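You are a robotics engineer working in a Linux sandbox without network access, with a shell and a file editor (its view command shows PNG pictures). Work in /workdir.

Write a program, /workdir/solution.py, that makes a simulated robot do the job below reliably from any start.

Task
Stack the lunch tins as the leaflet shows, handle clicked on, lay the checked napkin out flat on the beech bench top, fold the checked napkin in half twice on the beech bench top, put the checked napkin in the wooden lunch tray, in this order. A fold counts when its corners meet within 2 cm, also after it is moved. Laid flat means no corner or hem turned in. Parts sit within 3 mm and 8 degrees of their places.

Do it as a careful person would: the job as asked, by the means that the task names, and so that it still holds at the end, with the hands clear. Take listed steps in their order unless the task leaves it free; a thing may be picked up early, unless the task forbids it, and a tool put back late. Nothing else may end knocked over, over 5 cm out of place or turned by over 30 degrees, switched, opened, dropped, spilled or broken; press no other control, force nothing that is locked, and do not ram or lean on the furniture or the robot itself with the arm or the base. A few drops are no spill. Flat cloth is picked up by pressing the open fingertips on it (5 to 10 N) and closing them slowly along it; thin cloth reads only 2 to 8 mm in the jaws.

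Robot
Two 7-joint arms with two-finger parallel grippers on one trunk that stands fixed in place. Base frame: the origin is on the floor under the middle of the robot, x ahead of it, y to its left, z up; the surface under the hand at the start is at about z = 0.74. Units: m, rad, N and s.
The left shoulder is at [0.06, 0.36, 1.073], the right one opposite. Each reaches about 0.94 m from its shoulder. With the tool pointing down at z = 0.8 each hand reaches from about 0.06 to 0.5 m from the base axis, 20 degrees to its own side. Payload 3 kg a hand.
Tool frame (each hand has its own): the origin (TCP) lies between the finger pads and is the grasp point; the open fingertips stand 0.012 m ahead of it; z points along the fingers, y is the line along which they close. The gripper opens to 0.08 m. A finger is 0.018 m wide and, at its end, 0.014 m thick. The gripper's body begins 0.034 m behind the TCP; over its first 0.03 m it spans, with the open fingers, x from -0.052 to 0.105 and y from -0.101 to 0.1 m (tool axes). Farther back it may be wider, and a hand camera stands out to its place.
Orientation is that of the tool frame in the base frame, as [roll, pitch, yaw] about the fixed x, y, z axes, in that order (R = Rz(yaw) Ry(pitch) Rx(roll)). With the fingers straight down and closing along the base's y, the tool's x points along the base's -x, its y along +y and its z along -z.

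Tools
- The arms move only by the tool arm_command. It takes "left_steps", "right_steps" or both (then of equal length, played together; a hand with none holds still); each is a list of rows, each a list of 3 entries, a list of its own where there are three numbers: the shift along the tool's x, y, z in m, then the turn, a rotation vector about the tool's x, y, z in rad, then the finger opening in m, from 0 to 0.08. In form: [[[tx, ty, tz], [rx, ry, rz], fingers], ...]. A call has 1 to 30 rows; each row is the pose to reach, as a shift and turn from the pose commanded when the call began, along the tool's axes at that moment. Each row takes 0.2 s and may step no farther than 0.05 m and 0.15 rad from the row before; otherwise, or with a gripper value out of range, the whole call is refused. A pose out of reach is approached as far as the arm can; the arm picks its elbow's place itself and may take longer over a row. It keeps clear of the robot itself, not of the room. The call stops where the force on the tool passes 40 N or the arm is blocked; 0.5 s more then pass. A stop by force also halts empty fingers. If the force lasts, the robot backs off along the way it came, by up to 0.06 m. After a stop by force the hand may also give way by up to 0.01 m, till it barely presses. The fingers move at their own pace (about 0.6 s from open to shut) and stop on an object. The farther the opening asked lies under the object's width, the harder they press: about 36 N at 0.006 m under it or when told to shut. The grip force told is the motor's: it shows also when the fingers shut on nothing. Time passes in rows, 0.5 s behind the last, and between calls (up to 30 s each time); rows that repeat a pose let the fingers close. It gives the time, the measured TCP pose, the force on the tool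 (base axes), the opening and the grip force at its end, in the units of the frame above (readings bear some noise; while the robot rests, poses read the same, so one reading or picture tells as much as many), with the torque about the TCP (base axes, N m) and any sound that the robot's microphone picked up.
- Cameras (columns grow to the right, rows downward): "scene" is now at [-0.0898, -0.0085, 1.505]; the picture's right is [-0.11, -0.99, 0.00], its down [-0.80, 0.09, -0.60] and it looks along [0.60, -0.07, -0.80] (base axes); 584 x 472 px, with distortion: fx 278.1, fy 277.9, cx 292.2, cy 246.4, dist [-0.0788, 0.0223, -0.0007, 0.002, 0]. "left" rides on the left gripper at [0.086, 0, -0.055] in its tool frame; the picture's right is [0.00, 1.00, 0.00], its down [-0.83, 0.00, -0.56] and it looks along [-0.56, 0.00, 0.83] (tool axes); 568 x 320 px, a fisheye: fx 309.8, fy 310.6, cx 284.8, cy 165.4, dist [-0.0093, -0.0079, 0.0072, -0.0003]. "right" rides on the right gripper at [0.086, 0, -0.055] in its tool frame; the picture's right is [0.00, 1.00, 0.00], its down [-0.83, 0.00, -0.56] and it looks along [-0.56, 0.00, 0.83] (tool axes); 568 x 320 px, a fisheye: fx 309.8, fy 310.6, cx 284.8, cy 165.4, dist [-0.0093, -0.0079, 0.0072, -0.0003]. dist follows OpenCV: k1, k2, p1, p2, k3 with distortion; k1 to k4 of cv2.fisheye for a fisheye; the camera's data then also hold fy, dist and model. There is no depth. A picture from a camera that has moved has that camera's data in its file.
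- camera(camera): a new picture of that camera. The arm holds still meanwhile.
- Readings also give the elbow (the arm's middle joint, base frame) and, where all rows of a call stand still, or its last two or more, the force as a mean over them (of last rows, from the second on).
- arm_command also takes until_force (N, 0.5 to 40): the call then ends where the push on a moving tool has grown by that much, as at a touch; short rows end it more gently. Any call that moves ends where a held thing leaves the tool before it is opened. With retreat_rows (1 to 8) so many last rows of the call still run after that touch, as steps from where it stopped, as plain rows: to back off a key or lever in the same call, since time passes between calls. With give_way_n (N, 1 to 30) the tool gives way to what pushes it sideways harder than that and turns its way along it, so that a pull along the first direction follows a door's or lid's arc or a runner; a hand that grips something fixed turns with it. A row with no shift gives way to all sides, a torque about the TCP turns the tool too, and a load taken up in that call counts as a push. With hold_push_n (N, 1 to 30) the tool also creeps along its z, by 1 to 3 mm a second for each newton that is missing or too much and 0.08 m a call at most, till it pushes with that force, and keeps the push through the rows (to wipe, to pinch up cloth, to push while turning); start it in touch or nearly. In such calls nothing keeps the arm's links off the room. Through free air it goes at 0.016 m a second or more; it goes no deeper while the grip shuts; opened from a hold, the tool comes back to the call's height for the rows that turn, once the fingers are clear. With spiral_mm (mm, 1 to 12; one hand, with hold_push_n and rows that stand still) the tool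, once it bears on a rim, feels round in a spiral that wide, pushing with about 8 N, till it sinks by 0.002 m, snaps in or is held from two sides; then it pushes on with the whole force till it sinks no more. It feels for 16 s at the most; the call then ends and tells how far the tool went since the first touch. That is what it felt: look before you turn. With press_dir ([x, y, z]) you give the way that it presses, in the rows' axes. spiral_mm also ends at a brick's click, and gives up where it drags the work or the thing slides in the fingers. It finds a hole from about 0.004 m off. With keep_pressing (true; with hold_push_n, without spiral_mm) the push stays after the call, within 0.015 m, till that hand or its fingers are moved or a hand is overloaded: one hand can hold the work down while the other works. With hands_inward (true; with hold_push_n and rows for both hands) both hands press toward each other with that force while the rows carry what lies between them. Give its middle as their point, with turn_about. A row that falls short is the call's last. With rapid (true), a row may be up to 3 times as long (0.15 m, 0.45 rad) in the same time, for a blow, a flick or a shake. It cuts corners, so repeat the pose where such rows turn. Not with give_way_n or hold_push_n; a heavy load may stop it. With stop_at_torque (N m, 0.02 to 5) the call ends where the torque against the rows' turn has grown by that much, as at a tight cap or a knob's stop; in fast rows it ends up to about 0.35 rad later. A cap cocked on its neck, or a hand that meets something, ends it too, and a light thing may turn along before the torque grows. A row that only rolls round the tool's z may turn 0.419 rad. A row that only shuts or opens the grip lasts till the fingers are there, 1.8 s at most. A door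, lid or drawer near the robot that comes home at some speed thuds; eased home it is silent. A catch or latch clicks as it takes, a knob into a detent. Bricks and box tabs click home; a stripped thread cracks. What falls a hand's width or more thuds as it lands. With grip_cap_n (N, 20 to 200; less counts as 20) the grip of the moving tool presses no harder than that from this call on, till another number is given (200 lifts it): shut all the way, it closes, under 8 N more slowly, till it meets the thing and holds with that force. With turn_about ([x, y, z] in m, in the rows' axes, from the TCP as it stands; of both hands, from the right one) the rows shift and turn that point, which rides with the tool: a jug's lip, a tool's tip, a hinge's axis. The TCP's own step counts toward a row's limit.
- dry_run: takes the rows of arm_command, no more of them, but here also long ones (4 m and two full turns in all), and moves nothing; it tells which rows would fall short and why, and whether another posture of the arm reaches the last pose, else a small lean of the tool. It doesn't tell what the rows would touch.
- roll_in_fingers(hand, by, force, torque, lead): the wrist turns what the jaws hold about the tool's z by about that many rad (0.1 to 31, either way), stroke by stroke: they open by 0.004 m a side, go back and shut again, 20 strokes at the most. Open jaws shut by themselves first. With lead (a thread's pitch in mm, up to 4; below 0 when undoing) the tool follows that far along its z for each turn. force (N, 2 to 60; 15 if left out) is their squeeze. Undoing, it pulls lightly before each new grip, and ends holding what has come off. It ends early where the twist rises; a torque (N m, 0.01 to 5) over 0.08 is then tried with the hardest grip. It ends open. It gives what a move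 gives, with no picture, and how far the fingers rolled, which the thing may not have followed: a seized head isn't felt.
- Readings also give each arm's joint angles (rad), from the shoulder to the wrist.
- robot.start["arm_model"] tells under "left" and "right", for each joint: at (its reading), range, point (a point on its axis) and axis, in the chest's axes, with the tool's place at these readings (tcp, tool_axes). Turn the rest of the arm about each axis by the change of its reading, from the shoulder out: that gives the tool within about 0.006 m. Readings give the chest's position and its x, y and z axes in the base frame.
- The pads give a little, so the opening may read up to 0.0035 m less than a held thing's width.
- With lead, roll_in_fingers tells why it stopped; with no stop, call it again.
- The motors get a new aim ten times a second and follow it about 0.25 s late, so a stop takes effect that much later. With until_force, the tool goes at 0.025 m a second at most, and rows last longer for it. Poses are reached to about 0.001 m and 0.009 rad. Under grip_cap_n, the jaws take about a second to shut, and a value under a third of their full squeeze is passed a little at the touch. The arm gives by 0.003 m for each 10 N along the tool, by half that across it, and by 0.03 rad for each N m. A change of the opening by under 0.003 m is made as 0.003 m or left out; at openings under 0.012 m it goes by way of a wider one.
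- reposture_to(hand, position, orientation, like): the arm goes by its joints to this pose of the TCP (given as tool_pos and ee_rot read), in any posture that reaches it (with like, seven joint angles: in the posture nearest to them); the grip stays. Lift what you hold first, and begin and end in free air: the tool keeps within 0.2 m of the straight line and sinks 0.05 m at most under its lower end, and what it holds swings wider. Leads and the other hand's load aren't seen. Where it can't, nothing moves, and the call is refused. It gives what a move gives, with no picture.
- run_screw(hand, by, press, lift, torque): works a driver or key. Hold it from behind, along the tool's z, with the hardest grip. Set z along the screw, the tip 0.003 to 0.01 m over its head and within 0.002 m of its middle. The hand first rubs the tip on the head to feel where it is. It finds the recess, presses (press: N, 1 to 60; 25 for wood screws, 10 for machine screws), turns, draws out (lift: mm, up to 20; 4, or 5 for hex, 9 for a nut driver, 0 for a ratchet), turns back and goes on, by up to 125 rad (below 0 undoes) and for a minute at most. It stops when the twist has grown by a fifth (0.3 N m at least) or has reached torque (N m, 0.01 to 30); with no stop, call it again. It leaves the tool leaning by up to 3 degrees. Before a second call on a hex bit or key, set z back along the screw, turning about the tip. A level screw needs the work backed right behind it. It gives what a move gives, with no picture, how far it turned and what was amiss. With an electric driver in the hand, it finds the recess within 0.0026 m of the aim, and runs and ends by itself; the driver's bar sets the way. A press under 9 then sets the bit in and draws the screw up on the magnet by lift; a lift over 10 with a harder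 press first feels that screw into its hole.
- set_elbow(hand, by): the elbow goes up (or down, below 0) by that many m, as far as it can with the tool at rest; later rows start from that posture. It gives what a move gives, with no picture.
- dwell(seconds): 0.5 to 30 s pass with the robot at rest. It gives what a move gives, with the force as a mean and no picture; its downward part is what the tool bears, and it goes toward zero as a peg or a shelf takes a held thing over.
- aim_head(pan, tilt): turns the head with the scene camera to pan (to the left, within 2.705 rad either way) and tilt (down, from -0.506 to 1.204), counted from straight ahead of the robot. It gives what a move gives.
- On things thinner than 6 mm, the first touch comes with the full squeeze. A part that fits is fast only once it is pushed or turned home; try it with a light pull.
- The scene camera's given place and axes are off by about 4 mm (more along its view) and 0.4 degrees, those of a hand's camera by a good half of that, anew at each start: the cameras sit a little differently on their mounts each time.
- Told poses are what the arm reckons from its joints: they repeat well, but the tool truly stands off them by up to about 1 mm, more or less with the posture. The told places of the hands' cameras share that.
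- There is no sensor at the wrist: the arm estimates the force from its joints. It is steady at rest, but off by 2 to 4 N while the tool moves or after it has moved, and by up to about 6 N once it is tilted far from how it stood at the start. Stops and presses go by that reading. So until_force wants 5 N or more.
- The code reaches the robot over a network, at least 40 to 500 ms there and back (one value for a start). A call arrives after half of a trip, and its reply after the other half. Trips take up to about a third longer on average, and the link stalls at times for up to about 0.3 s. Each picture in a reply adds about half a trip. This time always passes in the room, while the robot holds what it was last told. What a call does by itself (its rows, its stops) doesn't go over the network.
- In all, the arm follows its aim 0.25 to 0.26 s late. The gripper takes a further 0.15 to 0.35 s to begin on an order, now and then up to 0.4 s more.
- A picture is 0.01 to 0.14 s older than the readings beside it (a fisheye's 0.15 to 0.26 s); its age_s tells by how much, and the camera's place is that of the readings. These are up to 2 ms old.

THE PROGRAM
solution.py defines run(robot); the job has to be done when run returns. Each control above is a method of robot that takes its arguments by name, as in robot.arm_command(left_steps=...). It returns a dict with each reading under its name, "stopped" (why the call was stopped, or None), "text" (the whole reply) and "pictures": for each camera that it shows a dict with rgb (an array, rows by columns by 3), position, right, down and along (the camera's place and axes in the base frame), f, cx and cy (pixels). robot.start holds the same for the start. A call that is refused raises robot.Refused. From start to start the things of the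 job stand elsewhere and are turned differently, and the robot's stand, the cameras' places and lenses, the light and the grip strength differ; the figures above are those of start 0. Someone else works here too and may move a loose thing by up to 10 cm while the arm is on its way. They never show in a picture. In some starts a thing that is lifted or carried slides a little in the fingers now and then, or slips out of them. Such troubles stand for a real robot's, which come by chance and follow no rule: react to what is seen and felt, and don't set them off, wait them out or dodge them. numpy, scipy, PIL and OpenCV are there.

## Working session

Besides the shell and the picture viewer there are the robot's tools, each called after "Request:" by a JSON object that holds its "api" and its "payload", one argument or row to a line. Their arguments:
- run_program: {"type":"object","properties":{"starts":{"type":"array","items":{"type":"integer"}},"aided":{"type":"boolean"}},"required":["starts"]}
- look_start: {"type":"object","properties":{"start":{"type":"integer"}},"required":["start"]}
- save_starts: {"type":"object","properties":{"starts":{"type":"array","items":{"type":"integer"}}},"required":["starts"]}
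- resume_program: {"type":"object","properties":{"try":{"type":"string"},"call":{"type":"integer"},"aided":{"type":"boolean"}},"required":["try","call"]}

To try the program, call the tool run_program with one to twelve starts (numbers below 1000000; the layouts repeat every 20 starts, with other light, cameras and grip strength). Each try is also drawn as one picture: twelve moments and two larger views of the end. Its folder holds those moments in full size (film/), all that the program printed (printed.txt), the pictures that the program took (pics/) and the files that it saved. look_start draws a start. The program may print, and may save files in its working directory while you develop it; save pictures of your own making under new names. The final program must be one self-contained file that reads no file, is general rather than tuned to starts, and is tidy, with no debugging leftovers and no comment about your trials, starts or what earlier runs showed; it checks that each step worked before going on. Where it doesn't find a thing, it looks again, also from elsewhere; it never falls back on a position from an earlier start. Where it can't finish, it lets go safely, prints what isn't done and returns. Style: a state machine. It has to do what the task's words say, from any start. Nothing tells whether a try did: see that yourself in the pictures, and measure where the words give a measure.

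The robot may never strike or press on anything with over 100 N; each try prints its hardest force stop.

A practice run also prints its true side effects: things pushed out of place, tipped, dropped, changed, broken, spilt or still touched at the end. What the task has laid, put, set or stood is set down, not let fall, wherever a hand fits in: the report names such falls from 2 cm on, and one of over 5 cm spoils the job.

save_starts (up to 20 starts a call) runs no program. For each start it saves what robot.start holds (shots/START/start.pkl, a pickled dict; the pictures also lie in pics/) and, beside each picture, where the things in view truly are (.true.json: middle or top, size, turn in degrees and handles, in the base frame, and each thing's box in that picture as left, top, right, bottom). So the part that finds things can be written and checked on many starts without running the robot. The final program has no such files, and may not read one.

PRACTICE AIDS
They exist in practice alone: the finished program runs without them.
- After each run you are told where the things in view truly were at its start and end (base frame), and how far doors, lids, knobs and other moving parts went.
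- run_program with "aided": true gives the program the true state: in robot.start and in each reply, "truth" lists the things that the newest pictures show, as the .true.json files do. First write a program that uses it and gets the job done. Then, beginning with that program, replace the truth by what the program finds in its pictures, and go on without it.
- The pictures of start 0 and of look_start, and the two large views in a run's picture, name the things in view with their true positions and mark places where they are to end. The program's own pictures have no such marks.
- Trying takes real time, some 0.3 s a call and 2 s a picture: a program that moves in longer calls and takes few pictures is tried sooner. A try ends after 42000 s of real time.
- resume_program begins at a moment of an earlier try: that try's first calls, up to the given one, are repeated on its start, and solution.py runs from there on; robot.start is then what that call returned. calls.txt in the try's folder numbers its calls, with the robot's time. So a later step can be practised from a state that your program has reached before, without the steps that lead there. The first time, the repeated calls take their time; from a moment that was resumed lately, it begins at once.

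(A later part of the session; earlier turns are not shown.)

```bash
cd /workdir/dev; cat p6_clothsee.py p2_arms.py; cat dbg.py x_34.py x_54.py x_52.py
```

```text
# ---------------------------------------------------------------- seeing the napkin

NAPKIN = 0.352
CHECKS = 24
CHECK = NAPKIN / CHECKS


@dataclass
class Corner:
    """A point of the napkin's outline; match tells how much the checks there look like one of its own corners."""
    tip: np.ndarray
    inward: np.ndarray
    angle: float
    flaw: float
    match: float = 0.0

    @property
    def grade(self):
        """About 1 for a corner of the napkin that lies flat, below 0.5 for other points."""
        return self.match - 0.8 * abs(self.angle - np.pi / 2) - 40 * max(self.flaw - 0.002, 0)

    def hem(self, side):
        """The direction of the hem that leaves the corner to the left (1) or right (-1) of its middle line."""
        return heading(bearing(self.inward) + side * self.angle / 2)


class Cloth:
    """The napkin as it shows in a plan."""

    def __init__(self, plan):
        self.plan = plan
        redness, yellowness = chroma(cv2.GaussianBlur(plan.rgb, (0, 0), 0.7))
        self.redness = redness
        self.mask = self._segment(redness, yellowness)
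        self.area = self.mask.sum() * plan.cell ** 2
        self.middle = plan.xy[self.mask].mean(0) if self.area else None
        contours, _ = cv2.findContours(self.mask.astype(np.uint8), cv2.RETR_EXTERNAL, cv2.CHAIN_APPROX_NONE)
        self.outline = self._evened(plan.place(contours[0][:, 0, ::-1])) if self.area > 4e-4 else np.zeros((0, 2))
        self.cut = plan.at(plan.grown(~np.pad(plan.seen[1:-1, 1:-1], 1), 0.004), self.outline) > 0
        self.corners = self._corners()

    def _segment(self, redness, yellowness):
        plan = self.plan
        tint = redness - 1.2 * yellowness
        wood = np.percentile(tint[plan.seen], 35) if plan.seen.any() else 0
        red = plan.opened(plan.seen & (tint > wood + 0.55) & (redness > 0.4), 0.0018)
        labels, count = ndimage.label(red)
        sizes = np.bincount(labels.ravel()) * plan.cell ** 2
        squares = red & (sizes < 4 * CHECK ** 2)[labels]
        core = largest_patch(plan.closed(squares, 0.016), squares / sizes[labels])
        if len(np.unique(labels[core & squares])) < 6:
            return np.zeros_like(core)
        core = largest_patch(plan.closed(red & plan.grown(core, 0.03), 0.014), core)
        near = plan.grown(core, 1.7 * CHECK)
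        around = plan.seen & plan.grown(near, 0.03) & ~near
        on_red_wood = around.any() and np.median(redness[around]) > np.percentile(redness[core], 10) + 0.2
        paleness = np.minimum(redness, 0.3) * (0.4 if on_red_wood else 1) - 1.2 * yellowness
        white = np.percentile(paleness[core], 25)
        floor = np.percentile(paleness[around], 50) if around.any() else wood
        glare = (plan.rgb[..., 1] > 243) & (redness < 0.06) & ~plan.grown(core, 1.1 * CHECK)
        cloth = plan.seen & near & ~glare & (paleness > white - np.clip(0.42 * (white - floor), 0.06, 0.16))
        cloth = plan.opened(ndimage.binary_fill_holes(cloth | core), 0.003)
        return ndimage.binary_fill_holes(largest_patch(plan.closed(cloth, 0.008), core))

    @staticmethod
    def _evened(outline):
        """The outline with a point every 2 mm."""
        ring = np.vstack([outline, outline[:1]])
        run = np.r_[0, np.cumsum(np.linalg.norm(np.diff(ring, axis=0), axis=1))]
        return np.stack([np.interp(np.arange(0, run[-1], 0.002), run, ring[:, k]) for k in (0, 1)], -1)

    def _corners(self, arm=20):
        """Places where two fairly straight stretches of the outline meet in a point."""
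        ring = self.outline
        if len(ring) < 4 * arm:
            return []
        chord = (np.roll(ring, arm, 0) + np.roll(ring, -arm, 0)) / 2
        sharpness = np.linalg.norm(chord - ring, axis=1) * (self.plan.at(self.mask, (chord + ring) / 2) > 0.5)
        peaks = (sharpness == ndimage.maximum_filter1d(sharpness, arm + 1, mode="wrap")) & (sharpness > 0.014)
        found = []
        for i in np.flatnonzero(peaks):
            if self.cut[(i + np.arange(-arm // 2, arm // 2 + 1)) % len(ring)].any():
                continue
            sides = [ring[(i + way * np.arange(5, arm + 5)) % len(ring)] for way in (-1, 1)]
            lines = [fit_line(side) for side in sides]
            ways = [way * np.sign(way @ (middle - ring[i])) for middle, way in lines]
            tip = crossing(*lines)
            flaw = max(np.abs((side - tip) @ across(way)).max() for side, way in zip(sides, ways))
            if dist(tip, ring[i]) > 0.018:
                tip, flaw = ring[i], flaw + 0.01
            inward = unit(ways[0] + ways[1])
            found.append(Corner(tip, inward, np.arccos(np.clip(ways[0] @ ways[1], -1, 1)), flaw,
                                self._corner_match(tip, inward)))
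        return found

    def _likeness(self, points, u, v):
        """Best correlation, over small shifts, of the picture with the checks at check coordinates u and v."""
        shifts = np.array([[x, y] for x in (-1, 0, 1) for y in (-1, 0, 1)]) * 0.003
        seen = np.minimum(self.plan.at(self.redness, points + shifts[:, None]), 0.8)
        stripes = np.array([((u + i) % 2 < 1) * 1.0 + ((v + j) % 2 < 1) for i in (0, 1) for j in (0, 1)])
        seen, checks = [(m - m.mean(1)[:, None]) / (m.std(1)[:, None] + 1e-6) for m in (seen, stripes ** 2)]
        return (checks @ seen.T / len(u)).max(1)

    def _corner_match(self, tip, inward):
        u, v = np.mgrid[0.25:3:0.5, 0.25:3:0.5].reshape(2, -1)
        ways = [heading(bearing(inward) - np.pi / 4 + twist) for twist in (-0.1, 0, 0.1)]
        return max(self._likeness(tip + CHECK * (np.outer(u, w) + np.outer(v, across(w))), u, v).max() for w in ways)

    def sides(self, corner):
        """A corner's hems, first the one across which the cloth lies flatter."""
        u, v = np.mgrid[0.25:3.5:0.5, 0.25:2:0.5].reshape(2, -1)
        strips = {side: np.outer(u, corner.hem(-side)) + side * np.outer(v, across(corner.hem(-side))) for side in (-1, 1)}
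        return sorted(strips, key=lambda side: -self._likeness(corner.tip + CHECK * strips[side], u, v).max())

    def edge_at(self, spot, inward, leeway=0.025):
        """The spot moved along a line onto the outline, or None where the outline does not show there."""
        depth, aside = (self.outline - spot) @ inward, (self.outline - spot) @ across(inward)
        here = (abs(depth) < leeway) & (abs(aside) < 0.012) & ~self.cut
        return spot + inward * np.percentile(depth[here], 20) if here.sum() > 5 else None

    def phase(self, spot, way, breadth=1.75):
        """How far, as an angle, a spot lies along a way behind the beginning of a red stripe; breadth is in checks."""
        t, s = np.mgrid[-1.875:2:0.25, -breadth:breadth:8j].reshape(2, -1)
        seen = self.plan.at(self.redness, spot + CHECK * (np.outer(t, way) + np.outer(s, across(way))))
        return np.angle(1j * seen @ np.exp(-1j * np.pi * t))

    def halfway(self, a, b):
        """The point between two points of the outline that has as many checks before it as behind it."""
        points = np.linspace(a + unit(b - a) * 2 * CHECK, b - unit(b - a) * 2 * CHECK, 81)
        count = np.unwrap([self.phase(point, unit(b - a)) for point in points])
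        if abs((count[-1] - count[0]) / np.pi + 4 - CHECKS) > 1.6:
            return (a + b) / 2
        return points[np.argmin(abs(count - (count[0] + count[-1]) / 2))]

    def bend(self, a, b):
        """How far the outline strays from the straight line between two of its points."""
        i, j = sorted(int(np.argmin(np.linalg.norm(self.outline - p, axis=1))) for p in (a, b))
        stretches = self.outline[i:j + 1], np.vstack([self.outline[j:], self.outline[:i + 1]])
        return np.abs((min(stretches, key=len) - a) @ across(unit(b - a))).max()

    def hems(self):
        """Pairs of the napkin's own corners that have one hem between them, the neatest first."""
        found = []
        for a, b in combinations([k for k in self.corners if k.grade > 0.35], 2):
            way = unit(b.tip - a.tip)
            same_side = (a.inward @ across(way)) * (b.inward @ across(way)) > 0.2
            if same_side and min(a.inward @ way, -b.inward @ way) > 0.35 and 0.3 < dist(a.tip, b.tip) < 0.37:
                fault = abs(dist(a.tip, b.tip) - NAPKIN) + 0.5 * self.bend(a.tip, b.tip)
                found.append((fault - 0.03 * min(a.grade, b.grade), a, b))
        return [(a, b) for _, a, b in sorted(found, key=lambda entry: entry[0])]

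    def quad(self):
        """The corners of the four-sided figure that fits the outline, in order round it, or None."""
        if len(self.outline) < 80 or self.cut.mean() > 0.1:
            return None
        box = cv2.boxPoints(cv2.minAreaRect(self.outline.astype(np.float32))).astype(float)
        lines = []
        for a, b in zip(box, np.roll(box, -1, 0)):
            along = (self.outline - a) @ unit(b - a) / dist(a, b)
            side = self.outline[(abs(along - 0.5) < 0.4) & (abs((self.outline - a) @ across(unit(b - a))) < 0.035)]
            if len(side) < 15:
                return None
            lines.append(fit_line(side))
        return np.array([crossing(lines[k - 1], lines[k]) for k in range(4)])

    def flatness(self):
        """How well the worst part shows the checks of the open napkin, and how much its worst corner or hem lacks."""
        quad = self.quad()
        if quad is None or self.area < 0.9 * NAPKIN ** 2:
            return 0.0, NAPKIN
        blocks = []
        for i, j in np.mgrid[:CHECKS:4, :CHECKS:4].reshape(2, -1).T:
            u, v = np.mgrid[i + 0.25:i + 4:0.5, j + 0.25:j + 4:0.5].reshape(2, -1)
            s, t = u / CHECKS, v / CHECKS
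            blocks.append(self._likeness(np.stack([(1 - s) * (1 - t), s * (1 - t), s * t, (1 - s) * t], -1) @ quad, u, v))
        rim = np.vstack([np.linspace(a, b, 24) for a, b in zip(quad, np.roll(quad, -1, 0))])
        gaps = np.linalg.norm(rim[:, None] - self.outline, axis=-1).min(1)
        return np.min(blocks, 0).max(), gaps.max()


# ---------------------------------------------------------------- the arms

GIVE = 0.0005


class Arms:
    """Moves the hands through poses and keeps track of what they were last told."""

    def __init__(self, robot):
        self.robot = robot
        self.reading = robot.start
        self.heard = ""
        self.pressed = set()
        self.pose = {h: Pose(np.zeros(3), -SIDE[h] * 1.2, min(max(self.width(h), 0.0), OPEN)) for h in HANDS}
        self.pose = {h: self.measured(h) for h in HANDS}

    def width(self, hand):
        return self.reading[hand + "_gripper_width"]

    def force(self, hand):
        return np.array(self.reading[hand + "_wrist_force"])

    def measured(self, hand):
        axes = Rotation.from_euler("xyz", self.reading[hand + "_ee_rot"]).as_matrix()
        lean = unit(np.cross(-UP, axes[:, 2])) * np.arccos(np.clip(-axes[2, 2], -1, 1))
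        yaw = nearest_angle(bearing(-(turn(-lean) @ axes)[:, 0]), self.pose[hand].yaw, 2 * np.pi)
        return Pose(np.array(self.reading[hand + "_tool_pos"], float), yaw, self.pose[hand].opening, lean[:2])

    def play(self, rows, **options):
        """Send poses of 0.2 s each; returns why the robot stopped early, or None."""
        for first in range(0, len(next(iter(rows.values()))), 30):
            steps = {}
            for hand, poses in rows.items():
                origin, back = self.pose[hand].point, self.pose[hand].axes.T
                steps[hand + "_steps"] = [
                    [(back @ (p.point - origin)).tolist(), Rotation.from_matrix(back @ p.axes).as_rotvec().tolist(),
                     float(p.opening)] for p in poses[first:first + 30]]
            self.reading = self.robot.arm_command(**steps, **options)
            self.heard += self.reading["text"].partition("heard:")[2]
            stopped = self.reading["stopped"]
            for hand, poses in rows.items():
                self.keep_track(hand, poses[first:first + 30][-1], stopped, "hold_push_n" in options)
            if stopped:
                return stopped
        return None

    def keep_track(self, hand, goal, stopped, pressing):
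        """A press leaves the commanded pose deeper than the hand; it is estimated, and measured once the hand is free."""
        risen = goal.point[2] - self.pose[hand].point[2]
        self.pose[hand] = goal
        measured, fingers = self.measured(hand), goal.axes[:, 2]
        if stopped:
            self.pose[hand] = measured
        elif pressing:
            depth = (measured.point - goal.point - GIVE * self.force(hand)) @ fingers
            self.pose[hand] = goal.shifted(*depth * fingers)
        elif hand in self.pressed and risen > 0.02:
            self.pose[hand] = goal.but(point=measured.point)
            self.pressed.remove(hand)
        if pressing:
            self.pressed.add(hand)

    def rows(self, routes, speed):
        """Cut routes with equal numbers of waypoints into rows that the hands play together."""
        rows = {hand: [] for hand in routes}
        last = {hand: self.pose[hand] for hand in routes}
        for goals in zip(*routes.values()):
            goals = dict(zip(routes, goals))
            need = max(max(dist(last[h].point, g.point) / (0.2 * speed),
                           (abs(g.yaw - last[h].yaw) + dist(g.lean, last[h].lean)) / 0.14) for h, g in goals.items())
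            count = max(int(np.ceil(need - 1e-6)), 1)
            for hand, goal in goals.items():
                rows[hand] += [last[hand].toward(goal, (k + 1) / count) for k in range(count)]
            last = goals
        return rows

    def follow(self, routes, speed=0.24, ease=0, leeway=0.02, **options):
        """Move hands along waypoints, the last stretch in at least ease rows; any stop on the way is trouble."""
        routes = {hand: list(route) for hand, route in routes.items()}
        for hand, route in routes.items():
            before = ([self.pose[hand]] + route)[-2]
            route[-1:-1] = [before.toward(route[-1], k / ease) for k in range(1, ease)]
        for _ in range(2):
            stopped = self.play(self.rows(routes, speed), **options)
            if stopped:
                raise Trouble(stopped)
            short = {hand: dist(self.measured(hand).point, self.pose[hand].point) for hand in routes}
            self.pose.update({hand: self.measured(hand) for hand in routes if short[hand] > 0.02})
            if max(short.values()) <= leeway:
                return
            log('  short', short, [l[:150] for l in self.reading['text'].split('\n') if 'reach' in l or 'short' in l])
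            if max(short.values()) > 0.08:
                break
            routes = {hand: route[-1:] for hand, route in routes.items()}
        raise Trouble("a hand fell short")

    def go(self, hand, *route, **options):
        self.follow({hand: route}, **options)

    def look(self, camera):
        view = View(self.robot.camera(camera=camera)["pictures"][camera])
        if camera in HANDS:
            pose = self.measured(camera)
            view.hide_fingers(pose.point, pose.axes, self.width(camera))
        return view

    def travel(self, goals, room, **options):
        """Up, across and down to poses, high enough to pass over whatever stands in the way."""
        if all(dist(self.pose[hand].point, goal.point) < 0.1 for hand, goal in goals.items()):
            return self.follow({hand: [goal] for hand, goal in goals.items()}, **options)
        for height in (0.85, 0.98, 1.1):
            routes = {}
            for hand, goal in goals.items():
                ends = self.pose[hand], goal
                routes[hand] = [p.at_height(max(p.point[2], height)).within_reach(hand) for p in ends] + [goal]
            if all(room.clearance(a.toward(b, share)) > 0.025
                   for a, b, _ in routes.values() for share in np.linspace(0.1, 0.9, 9)):
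                break
        self.follow(routes, **options)


# ---- development only
import os, pickle
START=int(os.getcwd().split('start')[-1].split('_')[0]) if 'start' in os.getcwd().split('/')[-1] else 0
def log(*a):
    with open('log.txt','a') as f: print(*[np.round(x,4).tolist() if isinstance(x,(np.ndarray,float)) else x for x in a],file=f)
LIMIT=[1e9]
class Quit(Exception): pass
class Spy:
    def __init__(s,robot):
        s.r=robot; s.start=robot.start; s.Refused=robot.Refused; s.last=robot.start; s.n=0; s.truth={t['name']:t for t in robot.start.get('truth',[])}; s.calls=0; s.cloth=0
    def __getattr__(s,name):
        def call(**k):
            if s.last.get('t',0)>LIMIT[0]: print('time limit'); raise Quit()
            r=getattr(s.r,name)(**k); s.calls+=1
            if 'hold_push_n' in k and s.cloth: log('   [%d t=%.0f] press'%(s.calls,r['t']),[(h[0],round(r[h+'_gripper_width']*1000,1),round(r[h+'_tool_pos'][2]*1000-740,1),round(r[h+'_wrist_force'][2])) for h in HANDS if h+'_steps' in k])
            if 't' in r: s.last=r
            if r.get('stopped'): log('   [%d t=%.1f] %s'%(s.calls,s.last['t'],r['stopped'][:90]))
            if name=='camera':
                import inspect
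                fn=[f.function for f in inspect.stack()[1:6] if not f.function.startswith(('look','<','view','glance'))][0]
                for t in r.get('truth',[]): s.truth[t['name']]=t
                d=dict(r); d['readings']={a:b for a,b in s.last.items() if a not in('pictures','truth')}
                pickle.dump(d,open('%03d_%s.pkl'%(s.calls,fn),'wb'))
                t=next((t for t in r.get('truth',[]) if 'napkin' in t['name']),None)
                if t and s.cloth:
                    c=np.array(t['own_corners']); 
                    line='%s open %.2f top %.3f'%(fn,t['lies_open'],t['top_z'])+' '+str(np.int32(c*1000-[0,0,741]).tolist()).replace(' ','')
                    d=sorted(dist(a,b) for a,b in combinations(c,2))
                    if t['lies_open']<0.56: line+=' S%d'%(d[-1]*1000) if d[-1]<0.12 else ' P%d,%d'%(d[0]*1000,d[1]*1000)
                    if line!=getattr(s,'line',0): log('   [%d t=%.1f] '%(s.calls,s.last['t'])+line)
                    s.line=line
            return r
        return call
class TNapkin(Napkin):
    def hoist(s,lay):
        super().hoist(lay)
        if lay.length<0.2: s.hung()
    def hung(s): s.arms.look('scene')
Napkin0=Napkin; Napkin=TNapkin
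class TJob(Job):
    def park_tray(s):
        s.robot.cloth=1; return super().park_tray()
def run(robot):
    LIMIT[0]=540
    try: TJob(Spy(robot)).run()
    except Quit: pass
class XNapkin(TNapkin):
    def openings(s,wide):
        if START%2 and wide<0.047: return wide*vec(.8,.6,.4,.2,0,0,0,0,0)
        return super().openings(wide)
    def lift_off(s,hands):
        close=len(hands)==2 and s.span()<0.2 and s.quad is not None and s.arms.robot.stage=='fill_tray'
        if close: s.tucked()
        ok=super().lift_off(hands)
        if len(hands)==2: log('  lifted',[round(s.arms.width(h)*1000,1) for h in hands])
        if close: s.tucked()
        return ok
    def tucked(s): s.arms.look('right')
    def spy(s,hand):
        s.n=getattr(s,'n',0)+1
        if s.n%3==0: s.arms.look(hand)
    def folded(s,length,width):
        try: return super().folded(length,width)
        except Trouble:
            cloth=s.look(distance=0.22+0.75*length); quad=cloth.quad()
            if quad is None or abs(cloth.area/(length*width)-1)>0.15: raise
            if dist(quad[0],quad[1])<dist(quad[1],quad[2]): quad=np.roll(quad,1,0)
            s.quad=quad; log('GO ON'); return cloth
Napkin=XNapkin
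class XJob(TJob):
    def stack_tins(s):
        c=s.robot.truth['green lunch carrier']; b=upright(c['centre'][:2],.752,np.radians(c['yaw']))
        s.room.posts=np.vstack([s.room.posts]+[vec(e[:2],.008,.914) for e in b.place(RODS)]+[vec(b.point[:2],.048,.917)])
        s.napkin=Napkin(s.arms,s.room); s.robot.stage=''
        return 'park_tray'
    def fill_tray(s):
        s.robot.stage='fill_tray'; super().fill_tray(); raise Quit()
    def recover(s,state):
        if state in ('fold_twice','fill_tray','check'): raise Quit()
        super().recover(state)
def run(robot):
    LIMIT[0]=380
    try: XJob(Spy(robot)).run()
    except Quit: pass
class XJob(TJob):
    def recover(s,state):
        if state in ('fold_twice','fill_tray','check'): raise Quit()
        super().recover(state)
def run(robot):
    LIMIT[0]=500
    try: XJob(Spy(robot)).run()
    except Quit: pass
```

```bash
cd /workdir/dev; cat p5_tins.py
```

```text
# ---------------------------------------------------------------- stacking the tins

CARRY_Z = 0.97
GENTLY = 0.06


@dataclass(frozen=True)
class Part:
    """How a part looks and is held; its frame is foot above the board when it lies there, and level when stacked."""
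    name: str
    shape: np.ndarray
    foot: float
    level: float
    hold: tuple
    opening: float
    thickness: float


GREEN = Part("green", TIN, 0.04, 0.04, (0, 0.0467, -0.007), 0.026, 0.0036)
YELLOW = replace(GREEN, name="yellow", foot=0.045, level=0.08)
RED = replace(YELLOW, name="red", level=0.12)
COVER = Part("lid", LID, 0.009, 0.123, (0, 0, 0.018), 0.04, 0.017)
GRIP = Part("handle", HANDLE, 0.016, 0.162, (0, 0, -0.001), 0.045, 0.017)
PARTS = GREEN, YELLOW, RED, COVER, GRIP


class Tins:
    """Builds the stack on the carrier with the left hand."""

    def __init__(self, arms, room):
        self.arms, self.room = arms, room
        self.furniture = room.posts
        self.top = 0
        self.base = None
        self.camera_error = np.zeros(3)
        self.rough = {}
        self.misses = []
        self.carrying = None
        self.rolls = 0
        self.made_room = False

    # ------------------------------------------------------------ looking

    def fly(self, pose):
        """Up to a safe height, across and down."""
        ends = self.arms.pose["left"], pose
        high = [self.outward(p.at_height(max(p.point[2], CARRY_Z))) for p in ends]
        self.arms.go("left", ends[0].shifted(z=0.05 * (ends[0].point[2] < 0.9)), *high, pose)

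    @staticmethod
    def outward(pose):
        """The pose moved away from the shoulder as far as the arm needs to be at ease."""
        way = (pose.point - SHOULDER["left"])[:2]
        return pose.shifted(*unit(way) * max(0.34 - np.linalg.norm(way), 0))

    def look_from(self, pose):
        self.fly(self.outward(pose.but(opening=OPEN)))
        return Edges(self.arms.look("left"))

    def find(self, edges, part, near, half, stacked=False):
        """A part that lies loose, or on top of the stack, round a place; tins go by colour unless the place is narrow."""
        z = BOARD_Z + (part.level if stacked else part.foot)
        if part is COVER:
            found = find_lids(edges, near, half + 0.03, z, 0.26 if half < 0.05 else 0.42)
        elif part is GRIP:
            levels = [(z, -1, 0.005)] + [(z - 0.011, -0.02, 1)] * (not stacked)
            found = [(strength, frame) for level, least, most in levels
                     for strength, frame in find_handles(edges, near, half + 0.07, level)
                     if stacked or least < self.room.board.gap(frame.point[:2]) < most]
            found = [frame for _, frame in sorted(found, key=lambda entry: -entry[0])]
        else:
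            found = [rim for rim in find_rims(edges, near, half + 0.06, z)
                     if half < 0.05 or wall_colour(edges.view, rim) == part.name]
        others = self.furniture if stacked else self.room.posts
        found = [frame for frame in found if dist(frame.point[:2], near) < half and abs(frame.point[2] - z) < 0.021
                 and frame.point[0] > self.room.near
                 and np.linalg.norm(others[:, :2] - frame.point[:2], axis=1).min(initial=1) > 0.03]
        if not found:
            return None
        frame = min(found, key=lambda frame: sum(dist(frame.point, miss) < 0.02 for miss in self.misses))
        if part is GRIP or part is COVER and not stacked:
            return frame
        marks = rods(part.level) if stacked else EYELETS
        unmoved = stacked and self.base and dist(frame.point[:2], self.base.point[:2]) < 0.005
        frame = Frame(frame.point, self.base.axes) if unmoved else edges.turned(marks, frame)
        return edges.fit(np.vstack([LID if part is COVER else RIM, marks]), frame, STANDING, 3)

    def search(self, parts, stacked=False):
        """Look over the board from one side after another till one of the parts shows."""
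        board = self.room.board.centre
        for yaw, back in ((-1.57, 0.19), (-2.6, 0.1), (-0.4, 0.1), (-1.57, 0.05)):
            edges = self.look_from(Pose(vec(board - heading(yaw) * back + (0.03, 0), 1.07), yaw))
            self.rough = {part.name: self.find(edges, part, board, 0.38) for part in PARTS[self.top + 1:]}
            for part in parts:
                frame = self.find(edges, part, board, 0.38, True) if stacked else self.rough.pop(part.name)
                if frame:
                    return frame
        raise Trouble(f"the {parts[-1].name} part is not to be seen")

    def survey(self):
        """Find the stack and see how far it has grown, with the camera turned as it is when a part is put on."""
        tops = range(min(self.top + 1, len(PARTS) - 1) if self.base else 0, -1, -1)
        for attempt in range(4):
            place = self.base if self.base and not attempt else self.search([PARTS[k] for k in tops], True)
            yaw = nearest_angle(place.yaw, -np.pi / 2)
            edges = self.look_from(self.grip(RED, place, yaw).at_height(max(0.96, BOARD_Z + PARTS[tops[0]].level + 0.07)))
            for top in tops:
                frame = self.find(edges, PARTS[top], place.point[:2], 0.03, True)
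                if frame:
                    self.top, self.base = top, frame.moved(-UP * PARTS[top].level, np.zeros(3))
                    posts = [vec(end[:2], 0.008, BOARD_Z + ROD_TOP + 0.005) for end in self.base.place(RODS)]
                    posts.append(vec(frame.point[:2], TIN_RADIUS, BOARD_Z + PARTS[top].level + 0.003))
                    self.room.posts = np.vstack([self.furniture, *posts])
                    log('  survey', top, self.base.point * 1000, np.degrees(self.base.yaw))
                    return
        raise Trouble("the stack is not to be seen")

    def locate(self, part):
        """A loose part as seen from close by, and the edges in that picture."""
        for _ in range(4):
            rough = self.rough.pop(part.name, None) or self.search([part])
            over = self.easiest_grip(part, rough)
            edges = self.look_from(over.at_height(0.9 if self.room.clearance(over.at_height(0.9)) > 0.03 else 0.94))
            frame = self.find(edges, part, rough.point[:2], 0.03)
            if frame:
                log('  located', part.name, frame.point * 1000, np.degrees(frame.yaw), np.degrees(over.yaw))
                return frame, edges
            self.misses.append(rough.point)
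        raise Trouble(f"the {part.name} part does not stay in view")

    def in_hand(self, edges, part):
        """The held part's frame, or None if it has slid or turned too far; a held tin also shows the camera's error."""
        shape, expected = part.shape, self.in_jaws(part)
        if part is not GRIP:
            foot = ring(-(0.002 if part is COVER else 0.0395) * UP, TIN_RADIUS, 0, 0, 120)
            eye = (edges.view.place - expected.point) @ expected.axes
            shape = np.vstack([shape, foot[foot[:, :2] @ eye[:2] > TIN_RADIUS ** 2]])
        starts = [expected.moved(expected.axes @ (self.camera_error + (x, 0, z)), np.zeros(3))
                  for x, z in ((0, 0), (-0.004, 0), (0.004, 0), (0, -0.004), (0, 0.004))]
        if part is COVER:
            held = edges.fit(shape, starts[0], (0.003, 0.003, 0.001, 0.003, 0.003, 1e-5))
            log('  held', (held.point - starts[0].point) * 1000, edges.strength(shape, held))
            return held if edges.strength(shape, held) > 0.19 else None
        held = max((edges.fit(shape, start, HELD, 10) for start in starts), key=lambda frame: edges.strength(shape, frame))
        holes = (SOCKETS if part is GRIP else EYELETS)[:24]
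        log('  held', np.round((held.point - starts[0].point) * 1000, 1), np.round(np.degrees(Rotation.from_matrix(held.axes @ expected.axes.T).as_rotvec()), 1), edges.strength(shape, held), edges.strength(holes, held, 1.5))
        if min(edges.strength(shape, held), edges.strength(holes, held, 1.5)) < 0.42 or held.axes[2, 2] < np.cos(0.1):
            return None
        self.camera_error = (held.point - expected.point) @ expected.axes * (0, 1, 1)
        return held

    def stack_stands_below(self, edges, part, held):
        """Whether the stack still shows in its place behind the held part."""
        half = (0.064, 0.011, 0) if part is GRIP else (0.05, 0.05, 0)
        rim = ring(0, 1, 0, 0, 24)[:, :3] * half
        edges.view.hide(held.place(np.vstack([rim, rim - UP * part.foot])))
        top = PARTS[self.top]
        shape = np.vstack([LID if top is COVER else RIM, rods(top.level)])
        expected = self.base.moved(UP * top.level, np.zeros(3))
        seen = edges.fit(shape, expected, (0.02, 0.02, 1e-5, 1e-5, 1e-5, 0.02), 4)
        log('  below', (seen.point - expected.point) * 1000, edges.strength(shape, seen))
        return edges.strength(shape, seen) > 0.28 and dist(seen.point, expected.point) < 0.004

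    # ------------------------------------------------------------ moving parts

    @staticmethod
    def grip(part, frame, yaw):
        """The pose in which the hand holds a part."""
        return Pose(upright(frame.point[:2], frame.point[2], yaw).place(part.hold), yaw, part.opening)

    def grip_margin(self, grip, tins=()):
        """How far a hand stays from its limits, from the stack, and its outer finger from other tins."""
        return min(self.room.clearance(grip) - 0.01, self.room.ease({"left": grip}) + 0.06,
                   *(dist(grip.point[:2], tin.point[:2]) - TIN_RADIUS - 0.026 for tin in tins), 1)

    def easiest_grip(self, part, frame, tins=()):
        """In line with the part's holes where there is room for that."""
        yaw = nearest_angle(frame.yaw, -np.pi / 2)
        yaws = yaw + np.pi * np.array([0, 1, -1])
        if part is COVER:
            yaws = -np.pi / 2 + np.array([0, -0.6, -1.2, -1.6, 0.6, 1.2, 2, 3])
        elif part is not GRIP:
            yaws = np.hstack([yaws + twist for twist in (0, -0.5, 0.5, -0.9, 0.9)])
        return best((self.grip(part, frame, yaw) for yaw in yaws), lambda grip: self.grip_margin(grip, tins), 0.003)[0]

    def holds(self, part):
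        return self.arms.pose["left"].opening == 0 and abs(self.arms.width("left") - part.thickness) < 0.0015 + 0.15 * part.thickness

    def lower(self, pose, z, force=7, speed=0.05):
        """Down till the hand meets something; gives the height where it did, or that of the end of the way."""
        self.arms.play(self.arms.rows({"left": [pose.at_height(z)]}, speed), until_force=force)
        return self.arms.measured("left").point[2]

    def let_go(self, part):
        pose = self.arms.pose["left"].but(opening=part.thickness + 0.016)
        self.arms.play({"left": [pose] * 3})
        self.carrying = None
        self.arms.go("left", pose.shifted(z=0.015), pose.shifted(z=0.05))

    def pick(self, part, frame, grip):
        """Take a part; tells whether the jaws have it."""
        arms = self.arms
        grip = grip.at_height(BOARD_Z + part.foot + part.hold[2])
        arms.go("left", grip.at_height(arms.pose["left"].point[2]))
        arms.go("left", grip.shifted(z=0.024), speed=GENTLY)
        on_bench = self.room.board.gap(frame.point[:2]) > -0.04 and (part is GRIP or frame.point[2] < BOARD_Z + part.foot - 0.006)
        z = self.lower(grip, grip.point[2] - (BOARD_Z - BENCH_Z) * on_bench, 8, 0.017 if part is GRIP else 0.05)
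        if z > grip.point[2] + 0.004:
            arms.go("left", grip.shifted(z=0.05))
            return False
        grip = grip.at_height(z + 0.0025 * bool(arms.reading["stopped"]))
        arms.play({"left": [grip, grip.but(opening=0.0)]}, grip_cap_n=60)
        log('  jaws', arms.width("left"), z)
        if not self.holds(part):
            self.let_go(part)
            return False
        self.carrying = part, nearest_angle(grip.yaw - frame.yaw, 0)
        return True

    def in_jaws(self, part):
        """Where a part is if it sits in the jaws as it should."""
        pose = self.arms.measured("left")
        axes = pose.axes * (-1, 1, -1)
        return Frame(pose.point - axes @ part.hold, axes)

    def set_down(self):
        """Put what the hand has on the freest place of the board, turned so that it is easy to take."""
        part, twist = self.carrying
        if self.holds(part):
            board, way = self.room.board, heading(self.room.board.yaw)
            others = [frame for frame in (self.base, *self.rough.values()) if frame]
            places = [upright(board.centre + way * a + across(way) * b, BOARD_Z + part.foot, -np.pi / 2)
                      for a, b in product(np.linspace(-0.09, 0.09, 7), repeat=2)]
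            yaws = (-2.7, -2.7) if part is COVER else (twist - np.pi / 2, -np.pi / 2)
            place = max(places, key=lambda place: min(
                *(self.grip_margin(self.grip(part, place, yaw)) for yaw in yaws),
                *(dist(place.point[:2], other.point[:2]) - 0.125 for other in others)))
            grip = self.grip(part, place, yaws[0]).but(opening=0.0)
            self.fly(grip.at_height(CARRY_Z))
            self.lower(grip, grip.point[2] - 0.015, 8)
            self.rough[part.name] = self.in_jaws(part)
        self.let_go(part)

    def roll_handle(self):
        """Tip the handle that was just set down over by a quarter turn, with one fingertip pressed on its top."""
        arms = self.arms
        way = -across(heading(arms.pose["left"].yaw))
        offset = (0.0165, 0.0145, 0.019)[self.rolls % 3]
        self.rolls += 1
        start = arms.pose["left"].but(opening=0.04).shifted(*-way * offset).at_height(BOARD_Z + 0.018 + FINGERTIP)
        arms.go("left", start.at_height(arms.pose["left"].point[2]), start.shifted(z=0.02), start.shifted(z=0.002), ease=4)
        start = arms.pose["left"]
        arms.play({"left": [start] * 4 + [start.shifted(*way * by) for by in np.linspace(0.002, 0.022, 11)]}, hold_push_n=7)
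        log('  rolled', arms.pose["left"].point[2] - BOARD_Z - FINGERTIP, arms.force("left"))
        arms.go("left", arms.pose["left"].shifted(*way * 0.008, 0.01), arms.pose["left"].shifted(*way * 0.012, 0.05), speed=GENTLY)

    def over_seat(self, part, held):
        """The pose of the hand that puts the held part upright on its seat."""
        pose = self.arms.measured("left")
        twist = nearest_angle(self.base.yaw, -np.pi / 2) - pose.yaw
        if part is not COVER:
            twist = nearest_angle(self.base.yaw - held.yaw, twist)
        goal = pose.but(yaw=pose.yaw + twist, lean=(0.0, 0.0), opening=0.0)
        goal = goal.but(lean=np.cross(held.carried(pose, goal).axes[:, 2], UP)[:2])
        return goal.shifted(*self.base.point + UP * part.level - held.carried(pose, goal).point)

    def press_home(self, part):
        """Press the lid or the handle in, feeling round for the seat where it stays high; tells whether it went home."""
        arms = self.arms
        for attempt in range(3):
            high = self.in_jaws(part).point[2] > BOARD_Z + part.level + 0.005
            options = {"spiral_mm": 3} if high or attempt == 2 else {}
            arms.play({"left": [arms.pose["left"]] * 8}, hold_push_n=30, **options)
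            log('  press', arms.heard[:6], self.in_jaws(part).point[2] - BOARD_Z - part.level, arms.force("left"), [l for l in arms.reading["text"].split('\n') if 'piral' in l or 'felt' in l or 'touch' in l] if options else '')
            if "snap" in arms.heard or part is COVER and self.in_jaws(part).point[2] < BOARD_Z + part.level + 0.001:
                return True
        return False

    def put_on(self, part):
        """Bring the held part over the stack, see how it sits in the jaws, and lower it; tells whether it went home."""
        arms = self.arms
        clear = ROD_TOP + 0.012 + part.foot - part.level
        self.fly(self.over_seat(part, self.in_jaws(part)).shifted(z=clear))
        for _ in range(3):
            edges = Edges(arms.look("left"))
            held = self.holds(part) and self.in_hand(edges, part)
            if not held or not self.stack_stands_below(edges, part, held):
                return False
            seat = self.over_seat(part, held)
            entry = seat.shifted(z=0.02 if part is COVER else max(ROD_TOP + 0.02 - part.level, 0.02))
            arms.go("left", seat.shifted(z=clear), entry, entry, speed=GENTLY)
            arms.heard = ""
            z = self.lower(seat, seat.point[2] - 0.008)
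            log('  down', (z - seat.point[2]) * 1000, self.in_jaws(part).point[2] - BOARD_Z - part.level)
            if arms.reading["stopped"] and z < seat.point[2] + (0.017 if part is GRIP else 0.007) and self.holds(part):
                if part.shape is TIN or self.press_home(part) or part is COVER:
                    self.let_go(part)
                    return True
            arms.go("left", arms.pose["left"].at_height(seat.point[2] + clear), speed=GENTLY)
        return False

    def approach(self, part):
        """Find a loose part; gives its frame, the edges seen there, the grip, and whether a tin is in the fingers' way."""
        frame, edges = self.locate(part)
        tins = [rim for rim in find_rims(edges, frame.point[:2], 0.17, BOARD_Z + RED.foot) if dist(rim.point, frame.point) > 0.05]
        grip = self.easiest_grip(part, frame, tins)
        return frame, edges, grip, self.grip_margin(grip, tins) < min(self.grip_margin(grip), 0) - 0.002

    def add(self):
        """One try at putting the next part on the stack; one that lies badly for it is first laid out better."""
        part = PARTS[self.top + 1]
        frame, edges, grip, crowded = self.approach(part)
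        if crowded and part is YELLOW and not self.made_room:
            self.made_room = True
            self.rough[part.name] = frame
            frame, _, grip, _ = self.approach(RED)
            if self.pick(RED, frame, grip):
                self.set_down()
            return
        self.made_room = False
        if not self.pick(part, frame, grip):
            self.misses.append(frame.point)
        elif part is GRIP and not lies_upright(edges.view, frame):
            self.set_down()
            self.roll_handle()
        elif part.shape is TIN and abs(self.carrying[1]) > 0.1 or not self.put_on(part):
            self.set_down()
```

```bash
cd /workdir/dev; cat p1_core.py | sed -n 1,258p
```

```text
"""Stack the lunch tins, then flatten the napkin, fold it twice and put it in the tray."""
from contextlib import suppress
from dataclasses import dataclass, replace
from itertools import combinations, product

import cv2
import numpy as np
from scipy import ndimage, optimize
from scipy.spatial.transform import Rotation

HANDS = ("left", "right")
SIDE = {"left": 1.0, "right": -1.0}
SHOULDER = {hand: np.array([0.06, 0.36 * SIDE[hand], 1.073]) for hand in HANDS}
BENCH_Z = 0.74
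FINGERTIP = 0.0125
OPEN = 0.08
CAMERA_AT = np.array([0.086, 0.0, -0.055])
CAMERA_ALONG = np.array([-0.56, 0.0, 0.83]) / np.hypot(0.56, 0.83)
UP = np.array([0.0, 0.0, 1.0])


class Trouble(Exception):
    """A step did not work."""


# ---------------------------------------------------------------- geometry

def vec(*parts):
    return np.hstack(parts).astype(float)


def unit(v):
    return np.asarray(v, float) / (np.linalg.norm(v) + 1e-12)


def dist(a, b):
    return float(np.linalg.norm(np.subtract(a, b)))


def heading(angle):
    return np.array([np.cos(angle), np.sin(angle)])


def bearing(v):
    return float(np.arctan2(v[1], v[0]))


def across(v):
    return np.array([-v[1], v[0]])


def nearest_angle(angle, wish, period=np.pi):
    """The angle plus whole periods that lies nearest to the wished one."""
    return wish + (angle - wish + period / 2) % period - period / 2


def turn(rotvec):
    return cv2.Rodrigues(np.asarray(rotvec, float))[0]


def fit_line(points):
    """A point on the best straight line through the points, and its direction."""
    middle = points.mean(0)
    return middle, np.linalg.svd(points - middle, full_matrices=False)[2][0]


def crossing(first, second):
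    normals = np.array([across(first[1]), across(second[1])])
    return np.linalg.lstsq(normals, [normals[0] @ first[0], normals[1] @ second[0]], rcond=None)[0]


def best(options, margin, enough=0.02):
    """The first option that has enough margin, else the one with most, and its margin."""
    rated = []
    for option in options:
        rated.append((option, margin(option)))
        if rated[-1][1] >= enough:
            break
    if not rated:
        raise Trouble("there is no way to do it")
    return max(rated, key=lambda entry: entry[1])


@dataclass(frozen=True)
class Pose:
    """A tool pose: fingers down with the camera facing yaw, then leaned by a level rotation vector."""
    point: np.ndarray
    yaw: float
    opening: float = OPEN
    lean: tuple = (0.0, 0.0)

    @property
    def axes(self):
        return turn(vec(self.lean, 0)) @ turn(UP * self.yaw) @ np.diag([-1.0, 1.0, -1.0])

    @property
    def flange(self):
        return self.point - 0.21 * self.axes[:, 2]

    @property
    def lowest(self):
        """The height of the fingertips' lowest corner."""
        return self.point[2] - abs(self.axes[2]) @ (0.009, self.opening / 2 + 0.014, FINGERTIP)

    def but(self, **changes):
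        return replace(self, **changes)

    def shifted(self, x=0.0, y=0.0, z=0.0):
        return self.but(point=self.point + (x, y, z))

    def at_height(self, z):
        return self.but(point=vec(self.point[:2], z))

    def pitched(self, angle):
        """Leaned about the line of the jaws; above 0 the fingertips swing the way the camera faces."""
        return self.but(lean=self.lean - angle * across(heading(self.yaw)))

    def toward(self, goal, share):
        return Pose(self.point + (goal.point - self.point) * share, self.yaw + (goal.yaw - self.yaw) * share,
                    goal.opening, self.lean + np.subtract(goal.lean, self.lean) * share)

    def reach(self, hand):
        """How far the arm, with its elbow up, stays from being too folded or too stretched."""
        fingers, flange = self.axes[:, 2], self.flange - SHOULDER[hand]
        along = flange @ fingers
        span = np.hypot(along, np.linalg.norm(flange - along * fingers) - 0.088)
        return min(span - 0.275, 0.71 - span)

    def within_reach(self, hand, most=0.7, hinge=None):
        """Leaned no more than the arm needs: about a level hinge, or else toward or away from the shoulder."""
        if hinge is None:
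            hinge = across(unit((self.point - SHOULDER[hand])[:2]))
        angles = sorted(np.arange(-most, most + 0.01, 0.05), key=abs)
        leaned = (self.but(lean=self.lean + hinge * angle) for angle in [0.0] + angles)
        return best(leaned, lambda pose: pose.reach(hand), 0.01)[0]


def pair(middle, angle, span, z, opening=0.0, pitch=0.0, twists=(0.0, 0.0)):
    """Poses of both hands on a line that runs from right to left at an angle, cameras outward but for the twists."""
    poses = {}
    for hand, yaw, twist in zip(HANDS, (angle - np.pi, angle), twists):
        pose = Pose(vec(middle + SIDE[hand] * heading(angle) * span / 2, z), yaw, opening).pitched(pitch)
        poses[hand] = pose.but(yaw=yaw + twist)
    return poses


def arm_gap(poses):
    """How far, seen from above, each wrist stays from the other forearm."""
    gaps = []
    for hand, other in (HANDS, HANDS[::-1]):
        arm, wrist = ((poses[h].flange - SHOULDER[other])[:2] for h in (other, hand))
        gaps.append(dist(wrist, unit(arm) * np.clip(wrist @ unit(arm), 0, np.linalg.norm(arm) - 0.088)))
    return min(gaps) - 0.165


def viewpoint(target, distance, yaw, slant=0.0, opening=OPEN):
    """The pose from which the hand's camera looks at a point, slanted forward from straight down."""
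    pose = Pose(np.zeros(3), yaw, opening).pitched(slant - np.arctan2(-CAMERA_ALONG[0], CAMERA_ALONG[2]))
    return pose.but(point=target - pose.axes @ (CAMERA_AT + CAMERA_ALONG * distance))


def easy_yaw(hand, yaw):
    """Of two opposite ways to hold the hand, the one that suits its wrist."""
    return nearest_angle(yaw, -SIDE[hand] * 0.8)


# ---------------------------------------------------------------- pictures

class View:
    """One picture with its camera model."""

    def __init__(self, picture):
        self.rgb = np.asarray(picture["rgb"])
        self.place = np.array(picture["position"], float)
        u, _, vt = np.linalg.svd(np.array([picture[k] for k in ("right", "down", "along")], float))
        self.axes = u @ vt
        self.focal = np.array([picture["f"], picture.get("fy", picture["f"])])
        self.centre = np.array([picture["cx"], picture["cy"]])
        self.lens = np.array(picture["dist"], float)
        self.fisheye = picture["model"] == "fisheye"
        self.clear = np.ones(self.rgb.shape[:2], np.float32)

    def hide(self, points):
        """Leave out the part of the picture that a solid with these outer points covers."""
        cv2.fillConvexPoly(self.clear, cv2.convexHull(np.int32(self.project(points))), 0)

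    def hide_fingers(self, point, axes, opening):
        for side in (-1, 1):
            outline = [[x, side * (opening / 2 + y), z] for x in (-0.013, 0.013)
                       for y, z in ((-0.002, 0.014), (0.017, 0.014), (0.05, -0.03), (0.0, -0.03))]
            self.hide(point + np.array(outline) @ axes.T)

    def project(self, points):
        """Pixels of points in the base frame."""
        q = (np.asarray(points, float) - self.place) @ self.axes.T
        k = self.lens
        if self.fisheye:
            r = np.hypot(q[..., 0], q[..., 1]) + 1e-12
            t = np.arctan2(r, q[..., 2])
            xy = q[..., :2] * (t * np.polyval([*k[::-1], 1], t * t) / r)[..., None]
        else:
            x, y = np.moveaxis(np.clip(q[..., :2] / np.maximum(q[..., 2:], 1e-3), -2, 2), -1, 0)
            r2 = x * x + y * y
            g = np.polyval([k[4], k[1], k[0], 1], r2)
            xy = np.stack([x * g + 2 * k[2] * x * y + k[3] * (r2 + 2 * x * x),
                           y * g + k[2] * (r2 + 2 * y * y) + 2 * k[3] * x * y], -1)
        return xy * self.focal + self.centre

    def sample(self, points, image=None):
        """The picture's values at a two-dimensional array of points."""
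        uv = self.project(points).astype(np.float32)
        return cv2.remap(self.rgb if image is None else image, uv[..., 0], uv[..., 1], cv2.INTER_LINEAR)


class Plan:
    """A picture redrawn as a map of one level plane; rows run along x, columns along y."""

    def __init__(self, view, middle, half, z, cell):
        steps = np.arange(-round(half / cell), round(half / cell) + 1) * cell
        self.origin, self.cell, self.z = np.asarray(middle[:2]) + steps[0], cell, z
        self.xy = np.stack(np.meshgrid(middle[0] + steps, middle[1] + steps, indexing="ij"), -1)
        points = np.dstack([self.xy, np.full(self.xy.shape[:2], z)])
        self.rgb = view.sample(points).astype(np.float32)
        self.seen = view.sample(points, view.clear) > 0.99

    def place(self, index):
        return self.origin + np.asarray(index, float) * self.cell

    def at(self, image, xy):
        """Values of a map-sized image at places."""
        index = np.moveaxis((np.asarray(xy) - self.origin) / self.cell, -1, 0)
        return ndimage.map_coordinates(image.astype(np.float32), index, order=1)

    def grown(self, mask, by):
        """The mask grown by a distance, or shrunk where that is below 0."""
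        if by < 0:
            return ~self.grown(~mask, -by)
        return cv2.distanceTransform((~mask).astype(np.uint8), cv2.DIST_L2, 5) * self.cell <= by

    def closed(self, mask, by):
        return self.grown(self.grown(mask, by), -by)

    def opened(self, mask, by):
        return self.grown(self.grown(mask, -by), by)


def chroma(rgb):
    """How much redder than green and how much greener than blue the colours are, as logarithms."""
    r, g, b = np.moveaxis(np.log(rgb + 6.0), -1, 0)
    return r - g, g - b


def largest_patch(mask, weight=None):
    labels, count = ndimage.label(mask)
    if not count:
        return mask
    sizes = ndimage.sum(mask if weight is None else weight, labels, range(1, count + 1))
    return labels == 1 + int(np.argmax(sizes))
```

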